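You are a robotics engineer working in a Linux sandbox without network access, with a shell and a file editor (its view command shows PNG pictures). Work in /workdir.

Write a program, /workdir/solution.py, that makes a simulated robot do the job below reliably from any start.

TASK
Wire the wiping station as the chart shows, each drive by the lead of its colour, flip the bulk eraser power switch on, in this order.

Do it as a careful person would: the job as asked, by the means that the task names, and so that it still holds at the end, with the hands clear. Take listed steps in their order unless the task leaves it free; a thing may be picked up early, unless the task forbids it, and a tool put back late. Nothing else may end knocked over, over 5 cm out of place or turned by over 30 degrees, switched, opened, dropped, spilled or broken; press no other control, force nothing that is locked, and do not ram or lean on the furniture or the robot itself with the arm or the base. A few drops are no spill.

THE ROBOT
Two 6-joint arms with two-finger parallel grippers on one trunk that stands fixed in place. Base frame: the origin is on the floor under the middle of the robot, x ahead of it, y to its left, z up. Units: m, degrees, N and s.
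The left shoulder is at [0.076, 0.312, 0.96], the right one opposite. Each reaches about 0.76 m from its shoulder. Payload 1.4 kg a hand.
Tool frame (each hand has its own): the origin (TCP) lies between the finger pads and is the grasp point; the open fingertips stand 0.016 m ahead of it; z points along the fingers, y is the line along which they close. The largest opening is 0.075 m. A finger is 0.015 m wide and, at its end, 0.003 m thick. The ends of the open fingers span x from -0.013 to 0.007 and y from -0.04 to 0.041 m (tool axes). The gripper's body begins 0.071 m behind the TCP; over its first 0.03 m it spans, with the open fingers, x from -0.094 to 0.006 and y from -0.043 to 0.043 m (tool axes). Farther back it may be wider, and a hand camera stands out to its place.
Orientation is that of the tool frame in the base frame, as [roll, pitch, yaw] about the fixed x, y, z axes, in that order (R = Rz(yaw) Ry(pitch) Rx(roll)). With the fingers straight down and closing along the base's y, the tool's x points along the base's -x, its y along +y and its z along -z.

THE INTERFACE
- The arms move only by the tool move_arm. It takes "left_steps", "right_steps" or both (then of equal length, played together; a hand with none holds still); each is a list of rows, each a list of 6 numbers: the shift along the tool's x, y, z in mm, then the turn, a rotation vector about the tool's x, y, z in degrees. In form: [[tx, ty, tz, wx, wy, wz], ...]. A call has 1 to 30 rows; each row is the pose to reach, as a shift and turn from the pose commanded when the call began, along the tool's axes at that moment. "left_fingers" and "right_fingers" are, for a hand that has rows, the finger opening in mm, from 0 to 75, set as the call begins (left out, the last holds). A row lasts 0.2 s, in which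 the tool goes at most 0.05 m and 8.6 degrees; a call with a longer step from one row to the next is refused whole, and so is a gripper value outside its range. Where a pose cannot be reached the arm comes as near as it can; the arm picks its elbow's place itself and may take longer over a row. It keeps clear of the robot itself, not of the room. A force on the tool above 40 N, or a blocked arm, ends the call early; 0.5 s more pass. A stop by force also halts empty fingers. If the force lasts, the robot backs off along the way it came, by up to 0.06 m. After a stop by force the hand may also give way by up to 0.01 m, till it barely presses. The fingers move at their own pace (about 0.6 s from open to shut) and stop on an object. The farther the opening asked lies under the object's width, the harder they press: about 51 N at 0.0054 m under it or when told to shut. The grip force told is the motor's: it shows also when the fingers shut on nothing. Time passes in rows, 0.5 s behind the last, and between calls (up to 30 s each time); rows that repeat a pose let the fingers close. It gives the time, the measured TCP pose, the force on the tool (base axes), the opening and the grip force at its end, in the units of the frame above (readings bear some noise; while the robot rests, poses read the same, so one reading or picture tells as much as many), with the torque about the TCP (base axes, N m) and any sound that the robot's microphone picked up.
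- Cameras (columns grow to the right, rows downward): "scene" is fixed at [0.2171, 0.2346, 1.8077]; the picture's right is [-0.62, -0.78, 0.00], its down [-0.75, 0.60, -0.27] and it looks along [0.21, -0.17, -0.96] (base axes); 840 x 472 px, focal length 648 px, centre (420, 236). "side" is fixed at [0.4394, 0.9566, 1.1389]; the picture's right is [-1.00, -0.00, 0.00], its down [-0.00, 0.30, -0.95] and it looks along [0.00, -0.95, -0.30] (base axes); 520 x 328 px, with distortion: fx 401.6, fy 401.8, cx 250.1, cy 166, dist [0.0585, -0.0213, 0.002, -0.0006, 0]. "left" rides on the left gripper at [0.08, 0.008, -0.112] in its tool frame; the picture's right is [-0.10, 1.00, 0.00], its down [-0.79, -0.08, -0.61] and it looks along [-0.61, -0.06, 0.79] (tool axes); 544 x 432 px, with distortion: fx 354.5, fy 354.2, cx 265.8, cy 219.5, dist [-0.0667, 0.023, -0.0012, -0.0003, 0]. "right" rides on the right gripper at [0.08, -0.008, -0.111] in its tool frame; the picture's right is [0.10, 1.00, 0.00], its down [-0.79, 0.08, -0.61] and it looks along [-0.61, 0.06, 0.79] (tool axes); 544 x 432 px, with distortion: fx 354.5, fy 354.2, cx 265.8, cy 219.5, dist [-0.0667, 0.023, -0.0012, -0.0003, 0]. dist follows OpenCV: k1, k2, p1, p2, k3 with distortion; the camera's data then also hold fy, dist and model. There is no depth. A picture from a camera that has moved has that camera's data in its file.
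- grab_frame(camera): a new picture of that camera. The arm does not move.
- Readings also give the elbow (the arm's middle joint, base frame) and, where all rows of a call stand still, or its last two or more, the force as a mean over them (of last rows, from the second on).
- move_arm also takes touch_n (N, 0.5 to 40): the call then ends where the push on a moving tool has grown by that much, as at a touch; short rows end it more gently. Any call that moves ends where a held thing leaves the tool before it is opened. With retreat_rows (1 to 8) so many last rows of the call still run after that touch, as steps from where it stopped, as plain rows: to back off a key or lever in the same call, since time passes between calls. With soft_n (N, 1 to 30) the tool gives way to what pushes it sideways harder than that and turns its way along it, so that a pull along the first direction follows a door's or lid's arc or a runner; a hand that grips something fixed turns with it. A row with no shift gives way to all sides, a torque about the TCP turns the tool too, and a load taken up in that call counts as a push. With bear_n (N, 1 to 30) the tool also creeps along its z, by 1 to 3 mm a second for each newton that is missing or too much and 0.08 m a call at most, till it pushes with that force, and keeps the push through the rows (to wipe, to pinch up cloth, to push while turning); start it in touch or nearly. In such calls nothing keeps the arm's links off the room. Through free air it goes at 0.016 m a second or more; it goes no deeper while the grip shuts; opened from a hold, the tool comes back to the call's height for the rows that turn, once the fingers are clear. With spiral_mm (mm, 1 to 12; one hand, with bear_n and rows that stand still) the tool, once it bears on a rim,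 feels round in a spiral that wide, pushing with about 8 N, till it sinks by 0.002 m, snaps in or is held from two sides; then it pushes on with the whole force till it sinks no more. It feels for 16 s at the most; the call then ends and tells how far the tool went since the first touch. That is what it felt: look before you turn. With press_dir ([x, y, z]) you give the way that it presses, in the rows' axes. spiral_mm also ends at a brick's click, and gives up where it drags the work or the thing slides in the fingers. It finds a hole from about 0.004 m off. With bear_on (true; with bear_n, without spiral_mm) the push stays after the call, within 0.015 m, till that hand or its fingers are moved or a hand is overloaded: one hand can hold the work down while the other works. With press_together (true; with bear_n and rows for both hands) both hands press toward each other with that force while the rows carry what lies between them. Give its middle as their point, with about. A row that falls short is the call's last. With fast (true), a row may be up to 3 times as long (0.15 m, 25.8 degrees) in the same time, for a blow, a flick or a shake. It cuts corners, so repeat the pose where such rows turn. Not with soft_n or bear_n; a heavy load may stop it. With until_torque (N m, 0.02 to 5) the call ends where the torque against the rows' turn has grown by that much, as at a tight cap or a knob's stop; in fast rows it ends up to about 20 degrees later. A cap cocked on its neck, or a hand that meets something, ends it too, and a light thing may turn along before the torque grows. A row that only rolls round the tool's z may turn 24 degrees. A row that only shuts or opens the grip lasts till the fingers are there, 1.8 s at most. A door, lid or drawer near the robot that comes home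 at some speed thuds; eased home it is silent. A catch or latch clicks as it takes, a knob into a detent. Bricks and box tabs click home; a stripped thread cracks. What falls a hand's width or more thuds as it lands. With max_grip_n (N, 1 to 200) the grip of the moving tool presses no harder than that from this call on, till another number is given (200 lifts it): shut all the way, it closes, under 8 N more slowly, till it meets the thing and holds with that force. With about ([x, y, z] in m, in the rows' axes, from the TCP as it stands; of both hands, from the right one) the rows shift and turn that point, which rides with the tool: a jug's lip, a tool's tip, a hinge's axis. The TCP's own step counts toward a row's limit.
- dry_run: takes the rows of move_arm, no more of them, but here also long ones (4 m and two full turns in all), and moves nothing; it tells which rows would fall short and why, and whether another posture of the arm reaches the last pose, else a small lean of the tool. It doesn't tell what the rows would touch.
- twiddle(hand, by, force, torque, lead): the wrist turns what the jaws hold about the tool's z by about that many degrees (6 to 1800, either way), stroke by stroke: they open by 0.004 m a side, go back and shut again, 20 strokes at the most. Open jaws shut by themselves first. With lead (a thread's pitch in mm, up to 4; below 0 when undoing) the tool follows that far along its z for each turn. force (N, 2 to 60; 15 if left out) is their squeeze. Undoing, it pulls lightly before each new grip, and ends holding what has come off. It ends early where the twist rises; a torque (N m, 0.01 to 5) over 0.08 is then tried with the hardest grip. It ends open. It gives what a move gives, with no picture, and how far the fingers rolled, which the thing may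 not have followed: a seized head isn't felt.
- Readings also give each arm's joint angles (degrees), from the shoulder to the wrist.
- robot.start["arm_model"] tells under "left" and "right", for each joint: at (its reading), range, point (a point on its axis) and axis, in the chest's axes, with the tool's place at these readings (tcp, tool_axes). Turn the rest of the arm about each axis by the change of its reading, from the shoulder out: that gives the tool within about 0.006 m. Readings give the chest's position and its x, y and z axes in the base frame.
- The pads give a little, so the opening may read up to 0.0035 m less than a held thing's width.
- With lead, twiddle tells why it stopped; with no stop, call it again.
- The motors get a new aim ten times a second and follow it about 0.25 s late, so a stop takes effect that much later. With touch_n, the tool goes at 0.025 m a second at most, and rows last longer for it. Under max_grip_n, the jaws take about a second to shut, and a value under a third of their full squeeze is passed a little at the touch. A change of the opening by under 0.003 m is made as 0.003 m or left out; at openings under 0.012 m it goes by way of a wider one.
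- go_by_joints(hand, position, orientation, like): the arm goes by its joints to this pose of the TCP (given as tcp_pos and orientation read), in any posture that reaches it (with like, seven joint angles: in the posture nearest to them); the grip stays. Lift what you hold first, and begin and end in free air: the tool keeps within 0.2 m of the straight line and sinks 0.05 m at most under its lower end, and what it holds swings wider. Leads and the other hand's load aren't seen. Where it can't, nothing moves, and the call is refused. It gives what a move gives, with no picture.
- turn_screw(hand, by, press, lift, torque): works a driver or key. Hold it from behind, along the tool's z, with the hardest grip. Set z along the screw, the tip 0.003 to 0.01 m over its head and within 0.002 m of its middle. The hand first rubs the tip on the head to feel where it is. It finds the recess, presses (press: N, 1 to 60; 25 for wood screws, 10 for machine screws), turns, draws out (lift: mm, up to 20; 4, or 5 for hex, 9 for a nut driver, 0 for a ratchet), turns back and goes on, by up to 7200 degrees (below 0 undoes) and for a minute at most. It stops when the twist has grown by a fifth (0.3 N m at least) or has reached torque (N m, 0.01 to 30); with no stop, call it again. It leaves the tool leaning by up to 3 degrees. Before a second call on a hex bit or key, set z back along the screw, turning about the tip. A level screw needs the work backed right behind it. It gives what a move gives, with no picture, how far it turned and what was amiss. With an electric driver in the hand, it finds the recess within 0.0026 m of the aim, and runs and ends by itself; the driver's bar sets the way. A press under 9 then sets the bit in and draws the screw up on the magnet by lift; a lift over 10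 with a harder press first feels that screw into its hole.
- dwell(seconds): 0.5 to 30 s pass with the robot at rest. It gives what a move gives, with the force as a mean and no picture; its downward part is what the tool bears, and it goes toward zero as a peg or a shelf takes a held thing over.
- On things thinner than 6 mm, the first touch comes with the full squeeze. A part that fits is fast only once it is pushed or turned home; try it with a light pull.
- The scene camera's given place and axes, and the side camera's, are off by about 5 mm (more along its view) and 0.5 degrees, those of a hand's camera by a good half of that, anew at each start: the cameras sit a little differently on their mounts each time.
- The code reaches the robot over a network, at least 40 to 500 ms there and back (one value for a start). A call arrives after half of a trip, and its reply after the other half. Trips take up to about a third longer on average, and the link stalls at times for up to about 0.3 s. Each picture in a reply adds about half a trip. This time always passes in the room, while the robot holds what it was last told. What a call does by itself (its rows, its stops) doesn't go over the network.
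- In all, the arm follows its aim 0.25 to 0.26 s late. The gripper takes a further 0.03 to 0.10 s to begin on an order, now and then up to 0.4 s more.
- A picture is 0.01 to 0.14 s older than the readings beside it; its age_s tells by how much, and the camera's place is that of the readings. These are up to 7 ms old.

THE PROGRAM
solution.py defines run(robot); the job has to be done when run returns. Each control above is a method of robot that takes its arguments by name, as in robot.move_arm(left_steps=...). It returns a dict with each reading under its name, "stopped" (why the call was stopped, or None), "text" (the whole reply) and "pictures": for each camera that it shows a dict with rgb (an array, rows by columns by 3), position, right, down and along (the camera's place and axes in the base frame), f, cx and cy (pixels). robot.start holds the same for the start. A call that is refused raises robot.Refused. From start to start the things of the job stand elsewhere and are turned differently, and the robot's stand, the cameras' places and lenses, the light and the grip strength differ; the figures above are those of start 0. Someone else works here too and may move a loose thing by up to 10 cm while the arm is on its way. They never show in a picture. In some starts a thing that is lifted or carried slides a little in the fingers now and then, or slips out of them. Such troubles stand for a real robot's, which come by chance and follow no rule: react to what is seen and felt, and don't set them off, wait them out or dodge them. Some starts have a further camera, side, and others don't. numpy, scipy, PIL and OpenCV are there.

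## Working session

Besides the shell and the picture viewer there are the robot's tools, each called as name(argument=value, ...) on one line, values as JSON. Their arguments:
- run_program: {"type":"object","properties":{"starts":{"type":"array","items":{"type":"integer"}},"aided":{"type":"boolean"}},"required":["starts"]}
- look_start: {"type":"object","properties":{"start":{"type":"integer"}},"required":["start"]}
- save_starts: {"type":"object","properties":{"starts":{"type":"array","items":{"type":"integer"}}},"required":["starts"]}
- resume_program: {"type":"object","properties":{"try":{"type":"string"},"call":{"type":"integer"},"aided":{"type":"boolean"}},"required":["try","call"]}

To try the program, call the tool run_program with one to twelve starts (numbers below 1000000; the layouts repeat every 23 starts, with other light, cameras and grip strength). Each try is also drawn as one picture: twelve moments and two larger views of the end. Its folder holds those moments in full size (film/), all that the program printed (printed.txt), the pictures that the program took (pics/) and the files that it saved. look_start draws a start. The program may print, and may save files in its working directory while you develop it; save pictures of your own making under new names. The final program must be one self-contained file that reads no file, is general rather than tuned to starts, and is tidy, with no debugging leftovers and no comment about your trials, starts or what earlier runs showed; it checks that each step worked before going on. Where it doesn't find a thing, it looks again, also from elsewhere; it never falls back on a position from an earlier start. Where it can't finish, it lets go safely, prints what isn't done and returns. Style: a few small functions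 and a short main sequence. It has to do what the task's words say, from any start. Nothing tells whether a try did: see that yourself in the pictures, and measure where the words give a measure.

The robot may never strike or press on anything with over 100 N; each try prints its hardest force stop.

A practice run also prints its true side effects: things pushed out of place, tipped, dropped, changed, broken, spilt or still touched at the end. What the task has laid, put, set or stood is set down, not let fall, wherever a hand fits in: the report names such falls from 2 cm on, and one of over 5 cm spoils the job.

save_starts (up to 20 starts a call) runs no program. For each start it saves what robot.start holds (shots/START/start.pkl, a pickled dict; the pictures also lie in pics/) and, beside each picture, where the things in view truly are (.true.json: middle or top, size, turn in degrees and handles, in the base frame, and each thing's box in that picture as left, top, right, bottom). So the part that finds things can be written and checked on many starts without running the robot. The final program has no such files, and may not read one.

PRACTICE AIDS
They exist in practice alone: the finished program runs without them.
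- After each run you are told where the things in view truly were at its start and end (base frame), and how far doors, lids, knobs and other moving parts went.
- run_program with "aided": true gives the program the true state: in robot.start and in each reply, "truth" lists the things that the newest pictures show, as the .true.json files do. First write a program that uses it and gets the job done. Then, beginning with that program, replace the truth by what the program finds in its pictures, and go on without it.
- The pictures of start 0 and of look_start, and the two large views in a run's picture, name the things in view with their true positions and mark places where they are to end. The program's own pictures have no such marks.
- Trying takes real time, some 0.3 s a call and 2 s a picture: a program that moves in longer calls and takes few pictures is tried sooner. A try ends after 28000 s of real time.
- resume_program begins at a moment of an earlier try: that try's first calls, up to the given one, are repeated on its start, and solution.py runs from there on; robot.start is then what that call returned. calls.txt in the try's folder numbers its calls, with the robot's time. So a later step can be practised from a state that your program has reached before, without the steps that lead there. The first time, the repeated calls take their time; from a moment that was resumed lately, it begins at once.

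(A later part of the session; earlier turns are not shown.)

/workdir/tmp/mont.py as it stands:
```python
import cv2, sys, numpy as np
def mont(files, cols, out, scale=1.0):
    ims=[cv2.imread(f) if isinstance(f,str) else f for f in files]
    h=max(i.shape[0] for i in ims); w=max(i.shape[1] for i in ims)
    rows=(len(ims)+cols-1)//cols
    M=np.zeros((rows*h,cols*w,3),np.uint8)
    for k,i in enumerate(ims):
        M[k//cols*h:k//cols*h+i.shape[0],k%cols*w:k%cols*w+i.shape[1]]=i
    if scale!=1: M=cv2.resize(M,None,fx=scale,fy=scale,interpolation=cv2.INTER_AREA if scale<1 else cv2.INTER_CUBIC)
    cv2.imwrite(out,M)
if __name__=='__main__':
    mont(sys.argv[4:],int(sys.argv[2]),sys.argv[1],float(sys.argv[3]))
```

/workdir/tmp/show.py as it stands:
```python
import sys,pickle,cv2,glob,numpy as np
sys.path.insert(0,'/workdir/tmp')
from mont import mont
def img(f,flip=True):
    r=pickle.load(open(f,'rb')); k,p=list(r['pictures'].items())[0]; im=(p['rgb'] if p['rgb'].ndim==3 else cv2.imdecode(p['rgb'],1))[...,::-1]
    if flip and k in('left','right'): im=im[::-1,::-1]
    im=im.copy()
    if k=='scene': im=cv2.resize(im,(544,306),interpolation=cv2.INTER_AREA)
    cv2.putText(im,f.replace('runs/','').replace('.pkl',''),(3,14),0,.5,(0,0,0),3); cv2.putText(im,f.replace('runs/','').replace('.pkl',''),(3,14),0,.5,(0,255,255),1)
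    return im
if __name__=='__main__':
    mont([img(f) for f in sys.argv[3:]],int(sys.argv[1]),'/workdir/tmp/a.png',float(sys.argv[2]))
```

run_program(starts=[0,1,2,7,8,9,13,15], aided=true)

```text
start 0: the program ran to its end; ended at 452 s after 268 calls; force stops 0; side effects: wiping white lead b is still touched; picture: runs/024_start0/film.png
truly, at the start (base frame, m): red drive lead middle [0.563, 0.369, 0.743]; red drive plug middle [0.567, 0.264, 0.745], turned -164.0 degrees; red drive plug middle [0.615, 0.277, 0.745], turned -164.0 degrees; yellow drive lead middle [0.392, 0.395, 0.743]; yellow drive plug middle [0.383, 0.289, 0.745], turned -172.0 degrees; yellow drive plug middle [0.432, 0.297, 0.745], turned -172.0 degrees; green drive lead middle [0.453, 0.286, 0.743]; green drive plug middle [0.382, 0.205, 0.745], turned -178.0 degrees; green drive plug middle [0.432, 0.206, 0.745], turned -178.0 degrees; blue drive lead middle [0.476, -0.345, 0.743]; blue drive plug middle [0.451, -0.242, 0.745], turned 0.0 degrees; blue drive plug middle [0.501, -0.242, 0.745], turned 0.0 degrees; white drive lead middle [0.407, -0.271, 0.743]; white drive plug middle [0.374, -0.17, 0.745], turned 4.0 degrees; white drive plug middle [0.424, -0.167, 0.745], turned 4.0 degrees; orange drive lead middle [0.477, -0.259, 0.747]
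truly, at the end (base frame, m): red drive lead middle [0.564, 0.089, 0.892]; red drive plug middle [0.588, 0.16, 0.857], turned 89.0 degrees; red drive plug middle [0.485, 0.067, 0.781], turned 85.0 degrees; yellow drive lead middle [0.564, 0.084, 0.871]; yellow drive plug middle [0.588, 0.116, 0.857], turned 89.0 degrees; yellow drive plug middle [0.493, 0.142, 0.781], turned 83.0 degrees; green drive lead middle [0.546, -0.006, 0.848]; green drive plug middle [0.588, 0.071, 0.857], turned -91.0 degrees; green drive plug middle [0.477, -0.009, 0.781], turned 85.0 degrees; blue drive lead middle [0.476, -0.345, 0.743]; blue drive plug middle [0.451, -0.242, 0.745], turned 0.0 degrees; blue drive plug middle [0.501, -0.242, 0.745], turned 0.0 degrees; white drive lead middle [0.41, 0.022, 1.067]; white drive plug middle [0.392, 0.029, 0.887], turned 129.0 degrees; white drive plug middle [0.416, 0.069, 1.158], turned 19.0 degrees; orange drive lead middle [0.478, -0.26, 0.747]

start 1: the program ran to its end; ended at 454 s after 283 calls; force stops 1, the hardest at 40 N; side effects: wiping yellow lead a is still touched; wiping yellow lead b is still touched; picture: runs/024_start1/film.png
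truly, at the start (base frame, m): red drive lead middle [0.468, 0.415, 0.744]; red drive plug middle [0.456, 0.31, 0.745], turned -172.0 degrees; red drive plug middle [0.506, 0.317, 0.745], turned -173.0 degrees; yellow drive lead middle [0.385, 0.336, 0.743]; yellow drive plug middle [0.36, 0.233, 0.745], turned 180.0 degrees; yellow drive plug middle [0.41, 0.233, 0.745], turned 180.0 degrees; green drive lead middle [0.501, 0.346, 0.743]; green drive plug middle [0.475, 0.244, 0.745], turned 179.0 degrees; green drive plug middle [0.525, 0.244, 0.745], turned 179.0 degrees; blue drive lead middle [0.606, -0.21, 0.744]; blue drive plug middle [0.615, -0.104, 0.745], turned -17.0 degrees; blue drive plug middle [0.662, -0.122, 0.745], turned -19.0 degrees; white drive lead middle [0.415, -0.297, 0.743]; white drive plug middle [0.377, -0.199, 0.745], turned 7.0 degrees; white drive plug middle [0.427, -0.192, 0.745], turned 7.0 degrees; orange drive lead middle [0.551, -0.244, 0.743]
truly, at the end (base frame, m): red drive lead middle [0.468, 0.415, 0.744]; red drive plug middle [0.456, 0.31, 0.745], turned -173.0 degrees; red drive plug middle [0.506, 0.317, 0.745], turned -173.0 degrees; yellow drive lead middle [0.578, 0.09, 0.985]; yellow drive plug middle [0.565, 0.14, 0.866], turned 94.0 degrees; yellow drive plug middle [0.516, -0.002, 0.966], turned 135.0 degrees; green drive lead middle [0.501, 0.346, 0.743]; green drive plug middle [0.475, 0.244, 0.745], turned 179.0 degrees; green drive plug middle [0.525, 0.244, 0.745], turned 179.0 degrees; blue drive lead middle [0.508, 0.035, 0.84]; blue drive plug middle [0.436, 0.12, 0.781], turned 101.0 degrees; blue drive plug middle [0.566, 0.048, 0.857], turned 91.0 degrees; white drive lead middle [0.563,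 -0.047, 0.841]; white drive plug middle [0.467, -0.028, 0.781], turned 102.0 degrees; white drive plug middle [0.569, 0.003, 0.857], turned 91.0 degrees; orange drive lead middle [0.516, -0.046, 0.845]

start 2: the program ran to its end; ended at 452 s after 247 calls; force stops 0; side effects: wiping white lead a is still touched; picture: runs/024_start2/film.png
truly, at the start (base frame, m): red drive lead middle [0.711, 0.342, 0.743]; red drive plug middle [0.643, 0.261, 0.745], turned 154.0 degrees; red drive plug middle [0.688, 0.239, 0.745], turned 154.0 degrees; yellow drive lead middle [0.331, 0.212, 0.742]; yellow drive plug middle [0.351, 0.109, 0.745], turned -155.0 degrees; yellow drive plug middle [0.396, 0.129, 0.745], turned -155.0 degrees; green drive lead middle [0.464, 0.334, 0.743]; green drive plug middle [0.488, 0.231, 0.745], turned -153.0 degrees; green drive plug middle [0.533, 0.254, 0.745], turned -153.0 degrees; blue drive lead middle [0.483, -0.321, 0.744]; blue drive plug middle [0.457, -0.218, 0.745], turned 1.0 degrees; blue drive plug middle [0.507, -0.218, 0.745], turned 0.0 degrees; white drive lead middle [0.367, -0.188, 0.743]; white drive plug middle [0.337, -0.087, 0.745], turned 2.0 degrees; white drive plug middle [0.387, -0.085, 0.745], turned 2.0 degrees; orange drive lead middle [0.462, -0.248, 0.743]
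truly, at the end (base frame, m): red drive lead middle [0.711, 0.342, 0.743]; red drive plug middle [0.643, 0.261, 0.745], turned 154.0 degrees; red drive plug middle [0.688, 0.239, 0.745], turned 154.0 degrees; yellow drive lead middle [0.331, 0.212, 0.742]; yellow drive plug middle [0.351, 0.109, 0.745], turned -155.0 degrees; yellow drive plug middle [0.396, 0.129, 0.745], turned -155.0 degrees; green drive lead middle [0.526, 0.02, 0.907]; green drive plug middle [0.588, 0.074, 0.857], turned 86.0 degrees; green drive plug middle [0.468, -0.002, 0.781], turned 85.0 degrees; blue drive lead middle [0.483, -0.321, 0.744]; blue drive plug middle [0.457, -0.218, 0.745], turned 1.0 degrees; blue drive plug middle [0.507, -0.218, 0.745], turned 0.0 degrees; white drive lead middle [0.474, 0.011, 1.073]; white drive plug middle [0.429, 0.058, 1.159], turned -161.0 degrees; white drive plug middle [0.512, 0.002, 0.897], turned 12.0 degrees; orange drive lead middle [0.463, -0.248, 0.743]

start 7: the program ran to its end; ended at 450 s after 251 calls; force stops 0; side effects: none; picture: runs/024_start7/film.png
truly, at the start (base frame, m): red drive lead middle [0.629, 0.344, 0.743]; red drive plug middle [0.574, 0.253, 0.745], turned 163.0 degrees; red drive plug middle [0.622, 0.238, 0.745], turned 163.0 degrees; yellow drive lead middle [0.354, 0.38, 0.743]; yellow drive plug middle [0.365, 0.275, 0.745], turned -160.0 degrees; yellow drive plug middle [0.412, 0.292, 0.745], turned -160.0 degrees; green drive lead middle [0.473, 0.394, 0.743]; green drive plug middle [0.453, 0.29, 0.745], turned -177.0 degrees; green drive plug middle [0.503, 0.292, 0.745], turned -177.0 degrees; blue drive lead middle [0.56, -0.248, 0.743]; blue drive plug middle [0.579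, -0.144, 0.745], turned -24.0 degrees; blue drive plug middle [0.624, -0.165, 0.745], turned -25.0 degrees; white drive lead middle [0.386, -0.269, 0.743]; white drive plug middle [0.358, -0.168, 0.745], turned 1.0 degrees; white drive plug middle [0.408, -0.166, 0.745], turned 1.0 degrees; orange drive lead middle [0.517, -0.284, 0.744]
truly, at the end (base frame, m): red drive lead middle [0.629, 0.344, 0.743]; red drive plug middle [0.574, 0.253, 0.745], turned 163.0 degrees; red drive plug middle [0.622, 0.238, 0.745], turned 163.0 degrees; yellow drive lead middle [0.354, 0.38, 0.743]; yellow drive plug middle [0.365, 0.275, 0.745], turned -160.0 degrees; yellow drive plug middle [0.412, 0.292, 0.745], turned -160.0 degrees; green drive lead middle [0.473, 0.394, 0.743]; green drive plug middle [0.453, 0.29, 0.745], turned -177.0 degrees; green drive plug middle [0.503, 0.292, 0.745], turned -177.0 degrees; blue drive lead middle [0.513, 0.014, 0.837]; blue drive plug middle [0.444, 0.106, 0.782], turned 95.0 degrees; blue drive plug middle [0.554, 0.019, 0.857], turned 89.0 degrees; white drive lead middle [0.546, -0.077, 0.845]; white drive plug middle [0.458, -0.045, 0.781], turned 96.0 degrees; white drive plug middle [0.554, -0.025, 0.857], turned 90.0 degrees; orange drive lead middle [0.515, -0.063, 0.83]

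start 8: the program ran to its end; ended at 451 s after 261 calls; force stops 1, the hardest at 40 N; side effects: wiping blue lead a is still touched; wiping blue lead b is still touched; picture: runs/024_start8/film.png
truly, at the start (base frame, m): red drive lead middle [0.612, 0.388, 0.743]; red drive plug middle [0.59, 0.284, 0.745], turned -178.0 degrees; red drive plug middle [0.64, 0.286, 0.745], turned -178.0 degrees; yellow drive lead middle [0.372, 0.386, 0.743]; yellow drive plug middle [0.391, 0.283, 0.745], turned -156.0 degrees; yellow drive plug middle [0.436, 0.303, 0.745], turned -156.0 degrees; green drive lead middle [0.485, 0.353, 0.743]; green drive plug middle [0.49, 0.247, 0.745], turned -164.0 degrees; green drive plug middle [0.538, 0.261, 0.745], turned -164.0 degrees; blue drive lead middle [0.637, -0.307, 0.743]; blue drive plug middle [0.579, -0.219, 0.745], turned 19.0 degrees; blue drive plug middle [0.626, -0.202, 0.745], turned 19.0 degrees; white drive lead middle [0.408, -0.256, 0.744]; white drive plug middle [0.379, -0.155, 0.745], turned 7.0 degrees; white drive plug middle [0.415, -0.153, 0.745], turned 8.0 degrees; orange drive lead middle [0.466, -0.243, 0.744]
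truly, at the end (base frame, m): red drive lead middle [0.559, 0.1, 0.886]; red drive plug middle [0.568, 0.17, 0.857], turned 96.0 degrees; red drive plug middle [0.478, 0.082, 0.781], turned 92.0 degrees; yellow drive lead middle [0.557, 0.101, 0.862]; yellow drive plug middle [0.574, 0.127, 0.857], turned 96.0 degrees; yellow drive plug middle [0.476, 0.157, 0.781], turned 90.0 degrees; green drive lead middle [0.523, 0.101, 0.85]; green drive plug middle [0.479, 0.006, 0.781], turned 92.0 degrees; green drive plug middle [0.579, 0.082, 0.857], turned 99.0 degrees; blue drive lead middle [0.417, 0.029, 1.066]; blue drive plug middle [0.403, 0.041, 0.886], turned 118.0 degrees; blue drive plug middle [0.423, 0.072, 1.158], turned 21.0 degrees; white drive lead middle [0.408, -0.256, 0.744]; white drive plug middle [0.379, -0.155, 0.745], turned 7.0 degrees; white drive plug middle [0.415, -0.153, 0.745], turned 8.0 degrees; orange drive lead middle [0.466, -0.243, 0.744]

start 9: the program ran to its end; ended at 451 s after 261 calls; force stops 0; side effects: wiping white lead is still touched; picture: runs/024_start9/film.png
truly, at the start (base frame, m): red drive lead middle [0.594, 0.37, 0.743]; red drive plug middle [0.573, 0.267, 0.745], turned -178.0 degrees; red drive plug middle [0.623, 0.269, 0.745], turned -178.0 degrees; yellow drive lead middle [0.38, 0.331, 0.743]; yellow drive plug middle [0.381, 0.225, 0.745], turned -166.0 degrees; yellow drive plug middle [0.43, 0.237, 0.745], turned -166.0 degrees; green drive lead middle [0.51, 0.383, 0.743]; green drive plug middle [0.476, 0.283, 0.745], turned 174.0 degrees; green drive plug middle [0.525, 0.278, 0.745], turned 174.0 degrees; blue drive lead middle [0.599, -0.249, 0.743]; blue drive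 plug middle [0.612, -0.145, 0.745], turned -21.0 degrees; blue drive plug middle [0.659, -0.162, 0.745], turned -21.0 degrees; white drive lead middle [0.371, -0.237, 0.743]; white drive plug middle [0.348, -0.134, 0.745], turned -1.0 degrees; white drive plug middle [0.398, -0.135, 0.745], turned -1.0 degrees; orange drive lead middle [0.485, -0.278, 0.743]
truly, at the end (base frame, m): red drive lead middle [0.594, 0.37, 0.743]; red drive plug middle [0.573, 0.267, 0.745], turned -178.0 degrees; red drive plug middle [0.623, 0.269, 0.745], turned -178.0 degrees; yellow drive lead middle [0.38, 0.331, 0.743]; yellow drive plug middle [0.381, 0.225, 0.745], turned -166.0 degrees; yellow drive plug middle [0.429, 0.237, 0.745], turned -166.0 degrees; green drive lead middle [0.51, 0.383, 0.743]; green drive plug middle [0.476, 0.283, 0.745], turned 175.0 degrees; green drive plug middle [0.525, 0.278, 0.745], turned 174.0 degrees; blue drive lead middle [0.499, 0.264, 0.753]; blue drive plug middle [0.462, 0.315, 0.753], turned 44.0 degrees; blue drive plug middle [0.438, 0.294, 0.752], turned 139.0 degrees; white drive lead middle [0.397, 0.025, 1.046]; white drive plug middle [0.403, 0.027, 0.905], turned -138.0 degrees; white drive plug middle [0.356, -0.015, 1.003], turned -137.0 degrees; orange drive lead middle [0.611, 0.037, 0.89]

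start 13: the program ran to its end; ended at 450 s after 281 calls; force stops 0; side effects: none; picture: runs/024_start13/film.png
truly, at the start (base frame, m): red drive lead middle [0.577, 0.35, 0.743]; red drive plug middle [0.565, 0.245, 0.745], turned -173.0 degrees; red drive plug middle [0.614, 0.251, 0.745], turned -173.0 degrees; yellow drive lead middle [0.403, 0.363, 0.743]; yellow drive plug middle [0.36, 0.267, 0.745], turned 170.0 degrees; yellow drive plug middle [0.409, 0.258, 0.745], turned 170.0 degrees; green drive lead middle [0.49, 0.392, 0.743]; green drive plug middle [0.47, 0.289, 0.745], turned -177.0 degrees; green drive plug middle [0.52, 0.291, 0.745], turned -177.0 degrees; blue drive lead middle [0.48, -0.346, 0.744]; blue drive plug middle [0.448, -0.245, 0.745], turned 5.0 degrees; blue drive plug middle [0.497, -0.242, 0.746], turned 3.0 degrees; white drive lead middle [0.356, -0.211, 0.743]; white drive plug middle [0.372, -0.107, 0.745], turned -23.0 degrees; white drive plug middle [0.418, -0.127, 0.745], turned -23.0 degrees; orange drive lead middle [0.499, -0.248, 0.743]
truly, at the end (base frame, m): red drive lead middle [0.577, 0.35, 0.743]; red drive plug middle [0.565, 0.245, 0.745], turned -173.0 degrees; red drive plug middle [0.614, 0.251, 0.745], turned -173.0 degrees; yellow drive lead middle [0.403, 0.363, 0.743]; yellow drive plug middle [0.36, 0.267, 0.745], turned 170.0 degrees; yellow drive plug middle [0.409, 0.258, 0.745], turned 170.0 degrees; green drive lead middle [0.49, 0.392, 0.743]; green drive plug middle [0.47, 0.289, 0.745], turned -177.0 degrees; green drive plug middle [0.52, 0.291, 0.745], turned -177.0 degrees; blue drive lead middle [0.52, 0.046, 0.84]; blue drive plug middle [0.459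, 0.145, 0.781], turned 89.0 degrees; blue drive plug middle [0.58, 0.043, 0.857], turned 86.0 degrees; white drive lead middle [0.549, -0.053, 0.846]; white drive plug middle [0.578, -0.001, 0.857], turned -94.0 degrees; white drive plug middle [0.46, -0.007, 0.781], turned -90.0 degrees; orange drive lead middle [0.55, 0.032, 0.882]

start 15: the program ran to its end; ended at 451 s after 259 calls; force stops 0; side effects: wiping blue lead is still touched; picture: runs/024_start15/film.png
truly, at the start (base frame, m): red drive lead middle [0.651, 0.306, 0.743]; red drive plug middle [0.688, 0.207, 0.745], turned -146.0 degrees; red drive plug middle [0.729, 0.235, 0.745], turned -146.0 degrees; yellow drive lead middle [0.35, 0.355, 0.743]; yellow drive plug middle [0.35, 0.249, 0.745], turned -167.0 degrees; yellow drive plug middle [0.398, 0.261, 0.745], turned -167.0 degrees; green drive lead middle [0.432, 0.321, 0.743]; green drive plug middle [0.458, 0.219, 0.745], turned -152.0 degrees; green drive plug middle [0.502, 0.242, 0.745], turned -152.0 degrees; blue drive lead middle [0.63, -0.263, 0.743]; blue drive plug middle [0.621, -0.158, 0.745], turned -9.0 degrees; blue drive plug middle [0.67, -0.166, 0.745], turned -9.0 degrees; white drive lead middle [0.37, -0.282, 0.743]; white drive plug middle [0.359, -0.177, 0.745], turned -8.0 degrees; white drive plug middle [0.408, -0.184, 0.745], turned -8.0 degrees; orange drive lead middle [0.496, -0.249, 0.743]
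truly, at the end (base frame, m): red drive lead middle [0.651, 0.306, 0.743]; red drive plug middle [0.688, 0.207, 0.745], turned -146.0 degrees; red drive plug middle [0.729, 0.235, 0.745], turned -146.0 degrees; yellow drive lead middle [0.35, 0.355, 0.743]; yellow drive plug middle [0.35, 0.249, 0.745], turned -167.0 degrees; yellow drive plug middle [0.398, 0.261, 0.745], turned -167.0 degrees; green drive lead middle [0.433, 0.322, 0.743]; green drive plug middle [0.458, 0.219, 0.745], turned -152.0 degrees; green drive plug middle [0.502, 0.242, 0.745], turned -154.0 degrees; blue drive lead middle [0.637, -0.263, 0.743]; blue drive plug middle [0.578, -0.161, 0.745], turned 16.0 degrees; blue drive plug middle [0.671, -0.164, 0.745], turned -1.0 degrees; white drive lead middle [0.538, 0.265, 0.749]; white drive plug middle [0.477, 0.282, 0.752], turned -40.0 degrees; white drive plug middle [0.487, 0.337, 0.745], turned -165.0 degrees; orange drive lead middle [0.528, -0.053, 0.831]
```

```bash
cd /workdir; for n in 0 1 2 7 8 9 13 15; do echo "== $n"; grep -v '^  #' runs/024_start$n/log.txt | grep -E '^(CALIB|plan|CAUGHT|CHECK done|LAY|HANG|SLIP|EVENT|UNPL|PULL|REFUSED|  pinched|  present)' | sed -E 's/array\(//g; s/ TRUE.*\] / /; s/ +/ /g' | cut -c1-175; done
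```

```text
== 0
CALIBRATED {'left': [ 0.3034, -0.1744, 0.0908, -0.6535, -0.5319, 0.9519]), 'right': [-1.4096, -0.0929, 0.3423, 0.1588, 1.6956, -3.0609])} [0.5939 0.0482 0.8455] [ 0. 0. -0.387
plan left yellow [0.37 0.38 0.7575] 0.08000000000000004 0.04 [ 1.9 102.4 0. ]
 pinched 0.0018
CAUGHT 0.0161 -4.5 047_rcatch [-3.1 0.2 -0.9] [-0. 0.4 -0. ] y40 t4
CAUGHT 0.0161 -1.3 057_lcatch [ 0.7 0.4 -1.3] [-0.1 0.5 -0.1] y-33 t9
CHECK done 92 143.6
plan left green [0.408 0.264 0.7575] 0.05600000000000003 0.022 [ 2.5 28.3 0. ]
 pinched 0.0018
CAUGHT 0.0161 -2.9 114_rcatch [-0.8 -1.9 -1. ] [-0.3 0.5 -0.4] y41 t18
 present [ 0. 0. -40.] [-0.0646 0.0081 -0.0126]
CAUGHT 0.0161 -3.3 136_lcatch [-1.9 0.5 -2.3] [-0.1 0.4 0.3] y-44 t35
CHECK done 165 263.8
plan left red [0.542 0.35 0.7575] 0.07800000000000004 0.04 [ 2.7 102.7 0. ]
 pinched 0.0021
CAUGHT 0.0161 -6.9 187_rcatch [-3.1 -1.6 -3.5] [-0.2 0.3 0. ] y47 t4
CAUGHT 0.0161 -1.5 197_lcatch [-0.8 0.2 -1.6] [-0.3 0.3 -0.1] y-34 t10
CHECK done 224 364.5
plan right white [ 0.378 -0.26 0.7575] 0.08200000000000005 0.04 [ 6.9 -90.7 0. ]
 pinched 0.0021
CAUGHT 0.0161 -5.1 260_lcatch [-0.3 -0.6 -3.1] [ 0. 0.3 -0.2] y-42 t4
== 1
CALIBRATED {'left': [-1.6391, 0.074 , -0.0337, -0.2751, 1.7281, 2.1243]), 'right': [ 0.0636, 0.4579, 0.4359, 1.2225, -3.1997, 4.5367])} [0.565 0.0587 0.844 ] [0. 0. 2.098] 2.1
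plan right white [ 0.378 -0.294 0.756] 0.08000000000000004 0.04 [ 1.9 -85.1 0. ]
EVENT 33 touch_table stopped in row 3 (right hand): the force on the tool passed its limit at 40 N (the readings are from after the stop); the commanded pose is now the measur
 pinched 0.002
CAUGHT 0.016 -1.9 062_lcatch [-0.4 -0.2 -0.1] [-0. 0.5 -0.2] y-42 t4
CAUGHT 0.016 -2.7 072_rcatch [-0.4 -1.3 -3.6] [-0. 0.2 0.1] y43 t9
CHECK done 101 154.9
plan right blue [ 0.574 -0.207 0.756] 0.07800000000000004 0.021 [ 2.9 -104.1 0. ]
 pinched 0.0016
CAUGHT 0.016 -4.5 124_lcatch [-1.6 -0.1 -1.1] [-0.2 0.2 0. ] y-44 t4
CAUGHT 0.016 -0.1 134_rcatch [ 0.7 0.9 -0.4] [ 0.1 0.6 -0.4] y21 t7
CHECK done 161 251.0
plan right orange [ 0.513 -0.266 0.756] 0.08400000000000005 0.04 [ 2.6 -68. 0. ]
 pinched 0.0016
CAUGHT 0.016 -3.9 187_lcatch [-1.1 -0.4 0.5] [-0.1 0.4 -0.1] 
 present [ 0. 0. 30.] [-0.0025 -0.004 -0.0088]
CAUGHT 0.016 -2.9 203_rcatch [ 0.2 -1.2 -2.4] [-0.1 0.5 0. ] 
CHECK done 230 358.6
plan left yellow [0.362 0.319 0.756] 0.08000000000000004 0.033 [ 1.8 93.4 0. ]
 pinched 0.0016
CAUGHT 0.0 10.9 255_rcatch [ 0.7 -1.3 -0.5] [0. 0.6 0.2] y42 t4
CAUGHT 0.016 -1.3 265_rcatch [ 0.4 -1.1 -1.2] [-0. 0.6 -0.2] y43 t3
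CAUGHT 0.016 -0.5 275_lcatch [-0. -1. -0.3] [-0.2 0.4 -0.1] y-37 t9
== 2
CALIBRATED {'left': [ 1.6418, -0.0185, 0.7172, 3.3072, 0.9086, -0.8599]), 'right': [ 0.9598, -0.0694, 0.0434, 0.3054, 1.2554, 1.8003])} [0.5774 0.0683 0.8463] [ 0. 0. -3.5779]
plan left green [0.43 0.333 0.7583] 0.08000000000000004 0.04 [ 2.2 115.6 0. ]
 pinched 0.0017
CAUGHT 0.0162 -0.3 048_rcatch [0.1 0.7 1.5] [-0.1 0.6 0.2] y49 t4
CAUGHT 0.0162 1.3 058_lcatch [-1. -0.1 -0.9] [-0.3 0.4 -0.2] y-48 t9
CHECK done 85 143.3
plan left red [0.6593 0.3646 0.7571] 0.08200000000000005 0.04 [ 4.1 48.9 40. ]
plan left red [0.6603 0.3595 0.7571] 0.08000000000000004 0.04 [ 4.1 49.5 40. ]
plan left red [0.6613 0.3605 0.7571] 0.08000000000000004 0.04 [ 4.1 49.1 40. ]
plan left red [0.6612 0.3596 0.7571] 0.08000000000000004 0.04 [ 4.1 48.9 40. ]
plan right white [ 0.388 -0.162 0.7583] 0.08000000000000004 0.04 [ 1.9 -88.2 0. ]
 pinched 0.002
CAUGHT 0.0162 -1.1 146_lcatch [-0. 0. -0.8] [ 0.1 0.6 -0.2] y-52 t4
CAUGHT 0.0162 -0.3 159_rcatch [-0.8 1.4 0.9] [0.2 0.5 0.1] y41 t11
SLIPPED right plug 0.0
HANG AGAIN right {}
UNPLUG left white
PULL 8 [0.0007 0.0007 0.0021] 
PULL 18 [ 0.0021 -0.0021 0.0036] 
EVENT 228 pull_out None pop
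PULL 27 [0.0024 0.0004 0.0308] pop
== 7
CALIBRATED {'left': [-1.8099, -0.0462, -0.2086, -0.6658, 0.2311, -0.9118]), 'right': [-1.7982, 0.5212, 1.0031, 3.1743, -1.5 , -2.404 ])} [0.5524 0.026 0.8455] [ 0. 0. -1.8592]
plan right orange [ 0.474 -0.29 0.7575] 0.08200000000000005 0.021 [ 2.4 -85. 0. ]
 pinched 0.0021
CAUGHT 0.0161 -4.1 049_lcatch [ 0.1 0.1 -0.4] [ 0. 0.5 -0.4] 
CAUGHT 0.0161 0.9 059_rcatch [-1.5 0.6 -1.1] [ 0.1 0.5 -0.1] 
CHECK done 94 156.6
plan right blue [ 0.524 -0.249 0.7575] 0.08000000000000004 0.04 [ 2.6 -108.7 0. ]
 pinched 0.0021
CAUGHT 0.0161 -4.1 118_lcatch [-0.5 0.2 -0.3] [-0.1 0.4 -0.3] y-41 t3
CAUGHT 0.0161 2.5 128_rcatch [-1.5 1. -0.3] [ 0.2 0.5 -0.1] y29 t9
CHECK done 174 305.3
plan right white [ 0.347 -0.269 0.7575] 0.08000000000000004 0.033 [ 6.7 -93.5 0. ]
 pinched 0.0021
CAUGHT 0.0161 -5.3 197_lcatch [-0.9 -0.7 -1.9] [-0.2 0.2 -0.2] y-39 t3
CAUGHT 0.0164 1.1 212_rcatch [-1.9 -0.3 -0. ] [ 0. 0.5 -0.2] y38 t8
CHECK done 245 438.9
== 8
CALIBRATED {'left': [-1.3291, 0.0574, -0.1363, -1.6604, -1.1244, -4.1955]), 'right': [-2.0652, 0.3777, 0.7479, 2.076 , -0.1599, -1.9632])} [0.5841 0.0462 0.8451] [0. 0. 5.3863
plan left yellow [0.362 0.365 0.7571] 0.08000000000000004 0.021 [ 1.8 117.8 0. ]
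EVENT 33 touch_table stopped in row 3 (left hand): the force on the tool passed its limit at 40 N (the readings are from after the stop); the commanded pose is now the measure
 pinched 0.0019
REFUSED go_by_joints spot it found no way there; nothing moved
CAUGHT 0.0163 0.9 054_rcatch [-3.3 1.8 0.6] [1.6 0.5 0.5] y33 t4
CAUGHT 0.0161 0.3 066_lcatch [ 0.7 -1.3 0.5] [-0.2 0.5 0.2] y-23 t12
CHECK done 95 155.0
plan left green [0.472 0.327 0.7571] 0.08000000000000004 0.04 [ 2.4 102.9 0. ]
 pinched 0.002
CAUGHT 0.0162 -2.7 118_rcatch [-0.6 -0.4 -0.7] [-0. 0.5 -0. ] y44 t4
CAUGHT 0.0162 -1.3 130_lcatch [-0.7 0.4 -0.6] [-0.1 0.3 -0. ] y-41 t8
CHECK done 159 266.5
plan left red [0.5936 0.3643 0.7575] 0.08400000000000005 0.04 [ 3.5 74.9 20. ]
 pinched 0.0008
CAUGHT 0.0162 -1.9 179_rcatch [-0.4 -0.6 -1.5] [-0. 0.4 -0.1] y44 t2
CAUGHT 0.0162 0.1 189_lcatch [-0.3 -1.5 -0.2] [-0.2 0.5 0.2] y-27 t7
CHECK done 224 382.0
plan right blue [ 0.5913 -0.3164 0.7575] 0.08000000000000004 0.04 [ 3.3 -67. 20. ]
 pinched 0.0017
CAUGHT 0.0161 -4.3 251_lcatch [-0.4 -0.4 -1.5] [-0.1 0.3 0.2] y-40 t3
== 9
CALIBRATED {'left': [ 0.6612, 0.1022, 0.1177, 0.2972, -2.2554, -3.9851]), 'right': [ 0.5984, 0.0674, 0.4314, 0.3699, -1.6901, 1.8262])} [0.5906 0.059 0.8438] [0. 0. 4.9967] 1.
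plan right orange [ 0.462 -0.265 0.7558] 0.08000000000000004 0.04 [ 2.3 -103.8 0. ]
 pinched 0.0017
CAUGHT 0.0161 -6.5 047_lcatch [ 0. -0.5 -2.4] [-0.2 0.3 -0. ] 
CAUGHT 0.0163 0.7 057_rcatch [-1.8 1.6 -0.4] [ 0. 0.4 -0.1] 
CHECK done 86 132.9
plan right blue [ 0.575 -0.236 0.7558] 0.08000000000000004 0.04 [ 2.9 -104.8 0. ]
 pinched 0.0021
CAUGHT 0.016 -4.3 108_lcatch [-0.1 0.4 -0.1] [-0.1 0.4 -0.1] y-48 t4
CAUGHT 0.0163 3.5 118_rcatch [-1.2 1. 1.9] [ 0. 0.7 -0.3] y30 t7
EVENT 152 seat stopped in row 5 (right hand): the arm was blocked (hand on something outside); the commanded pose is now the measured one None
PULL 8 [-0.0008 -0.0006 0.002 ] 
PULL 18 [-0.0104 0.0015 0.0011] 
PULL 27 [0.0011 0.0045 0.0367] 
HANG AGAIN right {'right': 'plug'}
UNPLUG left blue
PULL 8 [0.0001 0.0005 0.0014] 
PULL 18 [-0.0003 -0.0002 0.0019] 
EVENT 206 pull_out None pop
PULL 27 [ 0.0163 -0.0009 0.0593] pop
LAY DOWN left
CHECK done 247 426.1
plan right white [ 0.397 -0.232 0.7558] 0.08000000000000004 0.04 [ 7. -94.4 0. ]
 pinched 0.0017
== 13
CALIBRATED {'left': [-0.4395, -0.0492, 0.2792, 1.3539, -0.675 , -1.4175]), 'right': [-0.581 , 0.1637, 0.9708, 1.7336, -0.0895, 2.8309])} [0.5761 0.0594 0.8462] [ 0. 0. -3.3172
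plan right white [ 0.364 -0.238 0.7582] 0.09200000000000005 0.04 [ 2.2 -105.5 0. ]
 pinched 0.002
CAUGHT 0.016 -2.7 054_lcatch [-0.9 -0.6 -1.3] [0.7 0.5 0.4] y-40 t3
CAUGHT 0.0164 1.1 064_rcatch [-1.6 0.2 -0.4] [-0. 0.4 -0.2] y16 t4
CHECK done 93 141.3
plan right blue [ 0.439 -0.343 0.7582] 0.08400000000000005 0.027 [ 2.3 -81. 0. ]
 pinched 0.002
CAUGHT 0.0 -6.7 119_lcatch [ 0.7 -0.7 -0. ] [-0.1 0.5 -0.2] y-42 t5
CAUGHT 0.016 -4.1 129_lcatch [ 0.1 -2.3 -1.2] [-0.3 0.4 -0.2] y-41 t2
 present [ 0. 0. 35.] [ 0.004 0.0097 -0.0128]
CAUGHT 0.016 -1.9 147_rcatch [-1.1 -2.3 0.2] [-0.1 0.5 0.2] y48 t7
CHECK done 204 325.8
plan right orange [ 0.457 -0.246 0.7582] 0.07800000000000004 0.04 [ 2.3 -86.2 0. ]
 pinched 0.002
REFUSED go_by_joints spot it found no way there; nothing moved
CAUGHT 0.016 -3.9 230_lcatch [ 0.3 -0.1 -0. ] [-0.1 0.7 -0. ] 
 present [ 0. 0. 35.] [ 0.0035 -0.0019 -0.0157]
CAUGHT 0.016 -0.5 255_rcatch [0.3 0.5 0.5] [0.1 0.7 0.1] 
== 15
CALIBRATED {'left': [-0.9178, -0.0048, -0.017 , -0.0259, 3.1409, -1.8885]), 'right': [-0.5171, 0.1358, 0.4564, 0.0125, 1.609 , -4.0448])} [0.5618 0.0658 0.8438] [ 0. 0. -2.488
plan right white [ 0.396 -0.271 0.7558] 0.07800000000000004 0.04 [ 2. -100.5 0. ]
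 pinched 0.0019
CAUGHT 0.0156 -3.1 058_lcatch [-0.4 -0.8 -0.4] [-0.2 0.4 -0.1] y-42 t4
CAUGHT 0.0156 -5.1 076_lcatch [-0.4 -0.6 -3.3] [ 0. 0.2 -0.1] y-42 t4
CAUGHT 0.0156 -4.3 094_lcatch [-0.6 -0.2 -2.3] [-0.1 0.3 -0.2] y-41 t4
CAUGHT 0.0161 -3.3 112_lcatch [-0.9 -0.9 -1.7] [-0. 0.3 0. ] y-42 t4
LAY DOWN left
CHECK done 145 253.4
plan right orange [ 0.469 -0.234 0.7558] 0.08000000000000004 0.04 [ 2.3 -91. 0. ]
 pinched 0.0019
CAUGHT 0.0 2.3 169_lcatch [-0.3 -0.4 -1.8] [0.9 0.4 0.5] 
CAUGHT 0.0163 -2.5 179_lcatch [-0.2 -0.4 0.2] [0.8 0.6 0.5] 
 present [ 0. 0. 45.] [-0.0056 0.0026 -0.0115]
CAUGHT 0.0161 -1.9 195_rcatch [-0.7 1.2 0.9] [ 0.1 0.5 -0.1] 
CHECK done 250 437.8
plan right blue [ 0.5999 -0.243 0.7557] 0.08000000000000004 0.04 [ 4.5 -62.9 30. ]
```

```bash
cd /workdir && cat > tmp/ins.sh <<'EOF'
#!/bin/bash
# ins.sh rundir from to
awk -v a=$2 -v b=$3 '/^  #[0-9]/{n=substr($1,2)+0; next} n>=a && n<=b' $1/log.txt | sed -E 's/TRUE/T/; s/ +/ /g; s/\[ /[/g; s/ \]/]/g' | cut -c1-${4:-170}
EOF
chmod +x tmp/ins.sh; echo "== 2 white"; tmp/ins.sh runs/024_start2 160 226; echo "== 9 blue"; tmp/ins.sh runs/024_start9 118 250
```

```text
== 2 white
 white drive 162_lgauge q 0.83 [577.5 70.1 847.1] [-0.1 -0.3 -3.2] miss [-42.2 -0.4 37.5] [0.3 0.2 0.1] T [0.538, -0.008, 0.902] y-5 t2
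 white drive 164_lgauge q 0.78 [577.1 71.5 846.7] [-0. -0.5 -3.3] miss [1.7 1.6 19.9] [-0.3 0.1 0.8] T [0.581, -0.009, 0.884] y-5 t1
 held -1.0999999999999976 0.0159
 white drive 166_lland q 0.78 [576.2 70.1 844.3] [0. -0.2 -3.4] miss [4.2 2.3 0.2] [-0.1 0.1 0.1] T [0.584, -0.009, 0.866] y-5 t1
 shift [1.3 0. -0.1] level 0.1
 white drive 168_lland q 0.80 [575.3 68.4 844.3] [0. -0.1 -3.6] miss [5.2 2. -0.] [0. 0. 0.2] T [0.584, -0.009, 0.866] y-5 t2
 white drive 170_lland q 0.80 [575.5 69.1 844.4] [0. -0.2 -3.5] miss [4.5 0.4 0.] [-0. -0. 0.2] T [0.583, -0.011, 0.866] y-5 t2
 white drive 172_ldraw_back q 0.75 [575.2 70.6 844.1] [-0.1 -0.6 -3.4] miss [2. 0.1 -2.4] [-0.3 -0.4 0.6] T [0.579, -0.011, 0.863] y-5 t1
SEAT 17 snap
 white drive 174_lseat q 0.76 [575.1 68.7 847.6] [-0. -0.7 -3.5] miss [1.4 0. -8.9] [-0.3 -0.1 -0.2] snap T [0.579, -0.011, 0.857] y-6 t1
 white hub 179_rgauge q 0.78 [578.8 66.4 844.9] [0.1 0. -3.5] [-1.1 0.4 -0.1] miss [-40.8 1.7 41.2] [-0. -0.8 -0.7] T [0.444, -0.036, 0.831] y1 t3
 white hub 181_rgauge q 0.73 [579.2 67.3 844.8] [0.1 0.2 -2.9] [-2.8 0.9 -0.2] miss [1.6 -4.5 16.9] [-0.4 0.2 -1.5] T [0.487, -0.041, 0.806] y1 t4
 held 0.100000000000002 0.0162
 white hub 183_rland q 0.78 [577.8 66.3 843.6] [0.1 0.3 -3.8] [0.6 0.5 -0.5] miss [-0.2 -0.7 -2.] [-0.5 1. 1.5] T [0.486, -0.037, 0.787] y3 t5
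 shift [0. 0. 0.] level -1.0
 white hub 185_rland q 0.79 [578.1 65.9 843.3] [-0. 0.3 -3.8] [0.3 0.6 -0.6] miss [0. -0.6 -1.1] [-1.2 1.7 1.6] T [0.486, -0.036, 0.787] y3 t5
 white hub 187_rdraw_back q 0.78 [578.2 66.3 842.7] [0. 0.5 -3.7] [0.2 0.5 -0.7] miss [0.1 -0.6 -1.2] [-0.7 0.8 1.2] T [0.486, -0.037, 0.787] y3 t5
 white hub 189_rland q 0.76 [578.3 66.2 843.2] [0. 0.4 -3.8] [0.1 0.6 -0.7] miss [0.2 -0.6 -1.2] [-1.9 1.8 1.7] T [0.486, -0.036, 0.787] y3 t6
 white hub 191_rdraw_back q 0.78 [578.5 66.3 842.7] [0.1 0.4 -3.7] [-0.1 0.5 -0.6] miss [0.2 -0.6 -1.3] [-1.2 1. 1.2] T [0.486, -0.036, 0.787] y3 t5
 white hub 193_rland q 0.77 [578.2 65.9 843.1] [0. 0.3 -3.9] [0.2 0.4 -0.6] miss [0.5 -0.4 -1.3] [-2.4 2.3 2.] T [0.487, -0.036, 0.787] y3 t6
 white hub 195_rdraw_back q 0.80 [578.3 66.2 842.7] [0.1 0.4 -3.7] [0.1 0.6 -0.5] miss [0.3 -0.5 -1.3] [-1.5 1.2 1.3] T [0.486, -0.036, 0.787] y3 t5
 white hub 197_rland q 0.79 [578.4 66. 843.1] [0.1 0.3 -3.9] [0.3 0.4 -0.5] miss [0.6 -0.4 -1.3] [-3.2 2.7 2.3] T [0.487, -0.035, 0.787] y4 t7
 white hub 199_rdraw_back q 0.77 [578.6 66.4 842.8] [0.1 0.4 -3.7] [0.1 0.6 -0.5] miss [0.4 -0.5 -1.4] [-2.1 1.5 1.4] T [0.487, -0.036, 0.787] y3 t6
 white hub 201_rgauge q 0.80 [576.8 67.6 845.] [0.1 0.1 -3.7] [0.2 -0.1 0.1] miss [-37.3 2.9 32.4] [0.4 0.2 1.5] T [0.448, -0.035, 0.821] y3 t4
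 white hub 203_rgauge q 0.67 [580. 68.2 844.6] [0.1 0.1 -2.6] [0.2 -0.2 0.] miss [-5.9 -5.1 18.4] [-0.2 0.4 -1.8] T [0.484, -0.043, 0.807] y1 t4
 held 0.100000000000002 0.0159
 white hub 205_rland q 0.69 [575.9 68.7 844.8] [0.1 -0. -3.] [0. 0. 0.] miss [19.5 -4.7 -17.3] [-1.3 2.7 0.8] T [0.507, -0.041, 0.772] y3 t6
 shift [0. 0. 0.] level -1.0
SEAT 17 
 white hub 207_rseat q 0.41 [576.3 66.7 843.3] [-0.2 0.3 -3.7] [0. 1.2 0.8] miss [22.5 -5.9 -16.9] [1.1 -0.5 0.1] T [0.508, -0.042, 0.771] y2 t3
SEAT 22 
 white hub 209_rseat q 0.37 [574. 67.4 842.7] [0. -0.2 -4.2] [1.6 -0.7 2.3] miss [22.5 -4.9 -17.3] [1.3 -1. -0.] T [0.508, -0.042, 0.771] y2 t3
SLIPPED right plug 0.0
HANG AGAIN right {}
UNPLUG left white
 white drive 220_lunplug q 0.88 [576.7 69.3 847.1] [0. -0.1 -3.4] miss [-86.9 32.6 41.2] [2.2 4.4 -0.1] T [0.579, -0.011, 0.857] y-6 t1
 white drive 223_lunplug q 0.89 [577. 69.9 846.9] [-0. 0.1 -3.3] miss [-84.4 30.7 36.5] [2.2 4.2 -0.2] T [0.579, -0.011, 0.857] y-6 t1
PULL 8 [0.0007 0.0007 0.0021] 
== 9 blue
 blue drive 121_lgauge q 1.11 [591.7 60.4 845.3] [-0.3 0. 5.3] miss [-51.5 2.7 27.] [1.4 2.1 -1.5] T [0.545, 0.035, 0.888] y3 t2
 blue drive 123_lgauge q 1.08 [591.1 59. 845.1] [-0.1 0.2 5.1] miss [-0.3 6.9 17.9] [0.5 0.3 1.1] T [0.595, 0.044, 0.879] y6 t1
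 held -4.100000000000001 0.016
 blue drive 125_lland q 1.05 [590.3 59.5 843.2] [-0.1 0.4 5.] miss [3.4 1.1 0.5] [0.2 0. 0.2] T [0.599, 0.038, 0.866] y5 t1
 shift [2.4 0. -0.3] level 0.3
 blue drive 127_ldraw_back q 1.11 [590.4 59.6 843.2] [-0. 0.4 5.] miss [-1.3 0.2 -2.7] [-0.3 -0.6 0.5] T [0.592, 0.037, 0.863] y5 t1
SEAT 17 
 blue drive 129_lseat q 1.10 [591. 60. 844.7] [-0.1 0.2 5.3] miss [-1.3 0.1 -4.8] [0. -0.2 -0.] T [0.592, 0.037, 0.861] y5 t1
SEAT 22 snap
 blue drive 131_lseat q 1.11 [591.4 60.3 845.1] [-0.1 0.1 5.2] miss [-1.1 0.2 -8.9] [-0.3 0.1 -0.4] snap T [0.592, 0.037, 0.857] y4 t0
 blue hub 136_rgauge q 0.79 [590.2 59.2 844.] [0.5 0.1 4.2] [-1.3 -1.3 0.5] miss [-36. -1.2 43.9] [-0.5 -0.3 -0.] T [0.424, 0.129, 0.837] y5 t1
 blue hub 138_rgauge q 0.79 [589.9 60.4 844.] [0.4 0.6 4.4] [-0.9 -1.1 -0.7] miss [4.2 -7.2 18.8] [-0.4 -0.2 -0.8] T [0.464, 0.126, 0.812] y4 t0
 held 3.500000000000002 0.0161
 blue hub 140_rland q 0.79 [589.9 60. 842.2] [0.4 0.8 4.2] [0.2 -0.8 -1.] miss [4. -0.1 -0.1] [-0. 0.1 0.7] T [0.465, 0.133, 0.79] y5 t0
 shift [-0.8 -0. 0.1] level -0.1
 blue hub 142_rdraw_back q 0.81 [590.2 59.9 842.] [0.4 0.8 4.3] [0. 0. 0.] miss [-0.5 -1.5 -3.7] [0.6 -0.6 -0.1] T [0.461, 0.132, 0.787] y4 t1
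SEAT 17 
 blue hub 144_rseat q 0.80 [588.8 60.2 844.7] [0.6 -0.1 4.2] [-0.4 -0. 0.] miss [-0.1 -1.8 -6.2] [0. 0. 0.4] T [0.461, 0.132, 0.783] y5 t1
SEAT 22 
 blue hub 146_rseat q 0.81 [588.3 61.2 844.3] [0.4 0.6 4.3] [0. 0. 0.] miss [0.1 -1.7 -7.4] [0.1 -0. 0.4] T [0.461, 0.132, 0.783] y5 t0
SEAT 26 
 blue hub 151_rseat q 0.81 [590. 59.2 844.] [0.4 0.6 4.2] [-1.8 -0.2 -0.3] miss [0.8 -1.2 -8.2] [-0.3 0.2 0.4] T [0.462, 0.132, 0.782] y4 t1
EVENT 152 seat stopped in row 5 (right hand): the arm was blocked (hand on something outside); the commanded pose is now the measured one None
SEAT 28 
 blue hub 154_rseat q 0.82 [588.8 61.6 844.2] [0.4 0.9 4.4] [-0.3 0.1 0.] miss [-0.4 -1.3 -9.3] [0.1 0.9 0.2] T [0.462, 0.132, 0.782] y4 t2
PULL 8 [-0.0008 -0.0006 0.002] 
PULL 18 [-0.0104 0.0015 0.0011] 
PULL 27 [0.0011 0.0045 0.0367] 
 blue hub 159_rgauge q 0.75 [588.8 60.1 846.6] [0.7 0.1 4.4] [0. 0. 0.] miss [-43.8 -2.3 18.8] [-1. 1.6 1.] T [0.419, 0.128, 0.81] y5 t2
 blue hub 161_rgauge q 0.84 [589.1 60.6 843.9] [0.4 0.3 4.5] [0. 0. -0.] miss [1.1 -6.8 22.5] [-0.1 -0.4 -0.8] T [0.464, 0.126, 0.813] y3 t1
 held 2.7000000000000006 0.016
 blue hub 163_rland q 0.76 [589.4 60.1 842.3] [0.4 0.8 4.6] [-0. 0. 0.] miss [9.1 1.7 -1.] [0. -0.2 0.1] T [0.471, 0.135, 0.79] y4 t0
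 shift [-3.7 -0. 0.3] level -0.7
 blue hub 165_rdraw_back q 0.74 [590.1 59.7 841.6] [0.3 1.1 4.3] [-0. 0.1 0.] miss [-4.3 1. -0.3] [-0.2 -1.1 -0.1] T [0.461, 0.135, 0.79] y4 t1
 blue hub 167_rland q 0.75 [588.8 60.8 842.2] [0.3 0.9 4.3] [-0. 0. 0.] miss [7.3 -2.2 -0.2] [-0.2 -0.3 0.5] T [0.474, 0.132, 0.79] y4 t0
 blue hub 169_rland q 0.71 [588.6 61.2 842.7] [0.3 0.8 4.6] [-0. 0. 0.] miss [9.8 2.7 0.1] [0.2 -0.4 0.1] T [0.476, 0.137, 0.79] y4 t0
 blue hub 171_rland q 0.74 [589.9 60. 842.2] [0.3 0.9 4.4] [-0. 0. 0.] miss [8.4 1.2 -0.] [0.2 -1. 0.2] T [0.474, 0.135, 0.79] y4 t1
 blue hub 173_rdraw_back q 0.74 [590.5 60.1 841.5] [0.4 1.2 4.6] [0. 0. 0.] miss [-4. 0.3 -0.4] [-0.3 -1.4 -0.5] T [0.462, 0.134, 0.79] y3 t1
 blue hub 175_rland q 0.76 [589.6 59.8 842.4] [0.3 0.9 4.6] [-0. 0. 0.] miss [6.8 1.8 -0.2] [-0.2 -0.4 0.2] T [0.472, 0.135, 0.79] y4 t0
 blue hub 177_rdraw_back q 0.77 [590.3 59.8 841.4] [0.4 0.8 4.3] [-0. 0. 0.] miss [-5.2 -0.1 0.1] [-0.2 -0.8 0.1] T [0.461, 0.134, 0.79] y4 t1
 blue hub 179_rgauge q 0.83 [589.7 58.8 844.6] [0.5 0.5 4.3] [0. 0. 0.] miss [-39.5 6.1 26.8] [0.2 0.2 1.1] T [0.427, 0.136, 0.816] y5 t0
 blue hub 181_rgauge q 0.85 [588.9 60.9 843.7] [0.3 0.5 4.4] [0. 0. 0.] miss [3.2 -7.8 22.6] [0.2 -0.2 -0.9] T [0.47, 0.126, 0.812] y3 t0
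 held 2.9000000000000026 0.016
 blue hub 183_rland q 0.71 [588.7 61. 842.] [0.2 0.9 4.6] [0. 0. 0.] miss [8. -0.2 -1.] [0.2 -0.3 0.1] T [0.47, 0.133, 0.79] y4 t0
 shift [-3.8 -0. 0.3] level -0.7
 blue hub 185_rdraw_back q 0.77 [590. 59.8 841.9] [0.3 1. 4.3] [0. 0. 0.] miss [-5.3 -1.6 -0.1] [-0.4 -0.6 -0.] T [0.461, 0.132, 0.79] y4 t1
 blue hub 187_rland q 0.78 [588.1 61.7 842.4] [0.3 0.7 4.5] [0. 0. 0.] miss [8.4 -3.6 0.3] [-0.3 0. 0.3] T [0.475, 0.131, 0.79] y4 t0
 blue hub 189_rland q 0.74 [588.9 60.4 842.5] [0.3 0.7 4.7] [-0. 0. 0.] miss [7.6 0.7 0.3] [-0.1 -0. -0.] T [0.473, 0.134, 0.789] y4 t0
 blue hub 191_rland q 0.77 [589.1 60.4 842.4] [0.3 0.9 4.7] [-0. 0. 0.] miss [7.9 1.1 0.] [0.1 -0.3 0.] T [0.473, 0.135, 0.79] y4 t0
 blue hub 193_rland q 0.72 [589.8 59.6 842.2] [0.3 0.8 4.6] [-0. 0. 0.] miss [7.3 -0.2 0.3] [0.1 -0.1 0.2] T [0.473, 0.134, 0.79] y4 t0
 blue hub 195_rdraw_back q 0.78 [590.1 59.7 841.8] [0.4 1. 4.3] [0. 0. 0.] miss [-5.6 -1.9 -0.2] [-0.1 -1.1 0.] T [0.461, 0.132, 0.79] y4 t1
HANG AGAIN right {'right': 'plug'}
UNPLUG left blue
 blue drive 199_lunplug q 1.00 [591. 59.5 844.5] [-0.1 0.1 5.1] miss [-37.9 11.3 17.2] [1.2 0.5 0.7] T [0.592, 0.037, 0.857] y3 t0
 blue drive 201_lunplug q 1.01 [591.5 60.1 844.8] [-0.2 0.2 5.2] miss [-22.3 8.7 6.2] [0.6 -0.4 1.2] T [0.592, 0.037, 0.857] y3 t0
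PULL 8 [0.0001 0.0005 0.0014] 
PULL 18 [-0.0003 -0.0002 0.0019] 
EVENT 206 pull_out None pop
PULL 27 [0.0163 -0.0009 0.0593] pop
 hang [0.3947 0.0708 0.8824] 24 38 [0.94 0.95] 212_rspot T [0.387, 0.048, 0.896] y26 t37
 hang [0.4022 0.0445 0.8921] 76 4 [0.63 0.44] 214_rspot T [0.389, 0.047, 0.896] y26 t38
 hang [0.401 0.0331 0.8837] 95 9 [0.52 0.56] 217_rspot T [0.389, 0.047, 0.896] y26 t38
 hang [0.3952 0.0344 0.8858] 98 9 [0.55 0.57] 220_rspot T [0.39, 0.047, 0.896] y26 t38
 hang [0.4308 0.0642 0.8758] 36 9 [0.8 0.81] 223_rspot T [0.39, 0.047, 0.896] y26 t38
 hang [0.4056 0.0906 0.8695] 8 32 [0.44 0.22] 225_rspot T [0.392, 0.048, 0.894] y27 t38
 hang [0.3952 0.0691 0.8828] 21 41 [0.92 1.04] 228_rspot T [0.39, 0.048, 0.896] y26 t38
 hang [0.381 0.045 0.8945] 12 4 [0.6 0.43] 230_rspot T [0.39, 0.048, 0.896] y26 t38
 hang [0.464 0.0321 0.8485] 130 13 [0.56 0.56] 233_rspot T [0.39, 0.047, 0.896] y26 t38
 hang [0.35 0.0131 0.9382] 94 1 [0.6 0.68] 236_rspot T [0.391, 0.047, 0.896] y26 t38
 hang [0.4332 0.0567 0.8811] 33 1 [0.84 0.92] 239_rspot T [0.391, 0.047, 0.896] y26 t38
 hang [0.4154 0.0591 0.8546] -19 14 [0.21 0.15] 241_rspot T [0.391, 0.048, 0.896] y27 t38
LAY DOWN left
CHECK done 247 426.1
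plan right white [0.397 -0.232 0.7558] 0.08000000000000004 0.04 [7. -94.4 0.]
```

```bash
cd /workdir && python3 tmp/show.py 3 1.0 $(for n in 0 1 7 8 13 2; do ls runs/024_start$n/p*_srun.pkl | tail -1; done)
```

```text
(no output)
```

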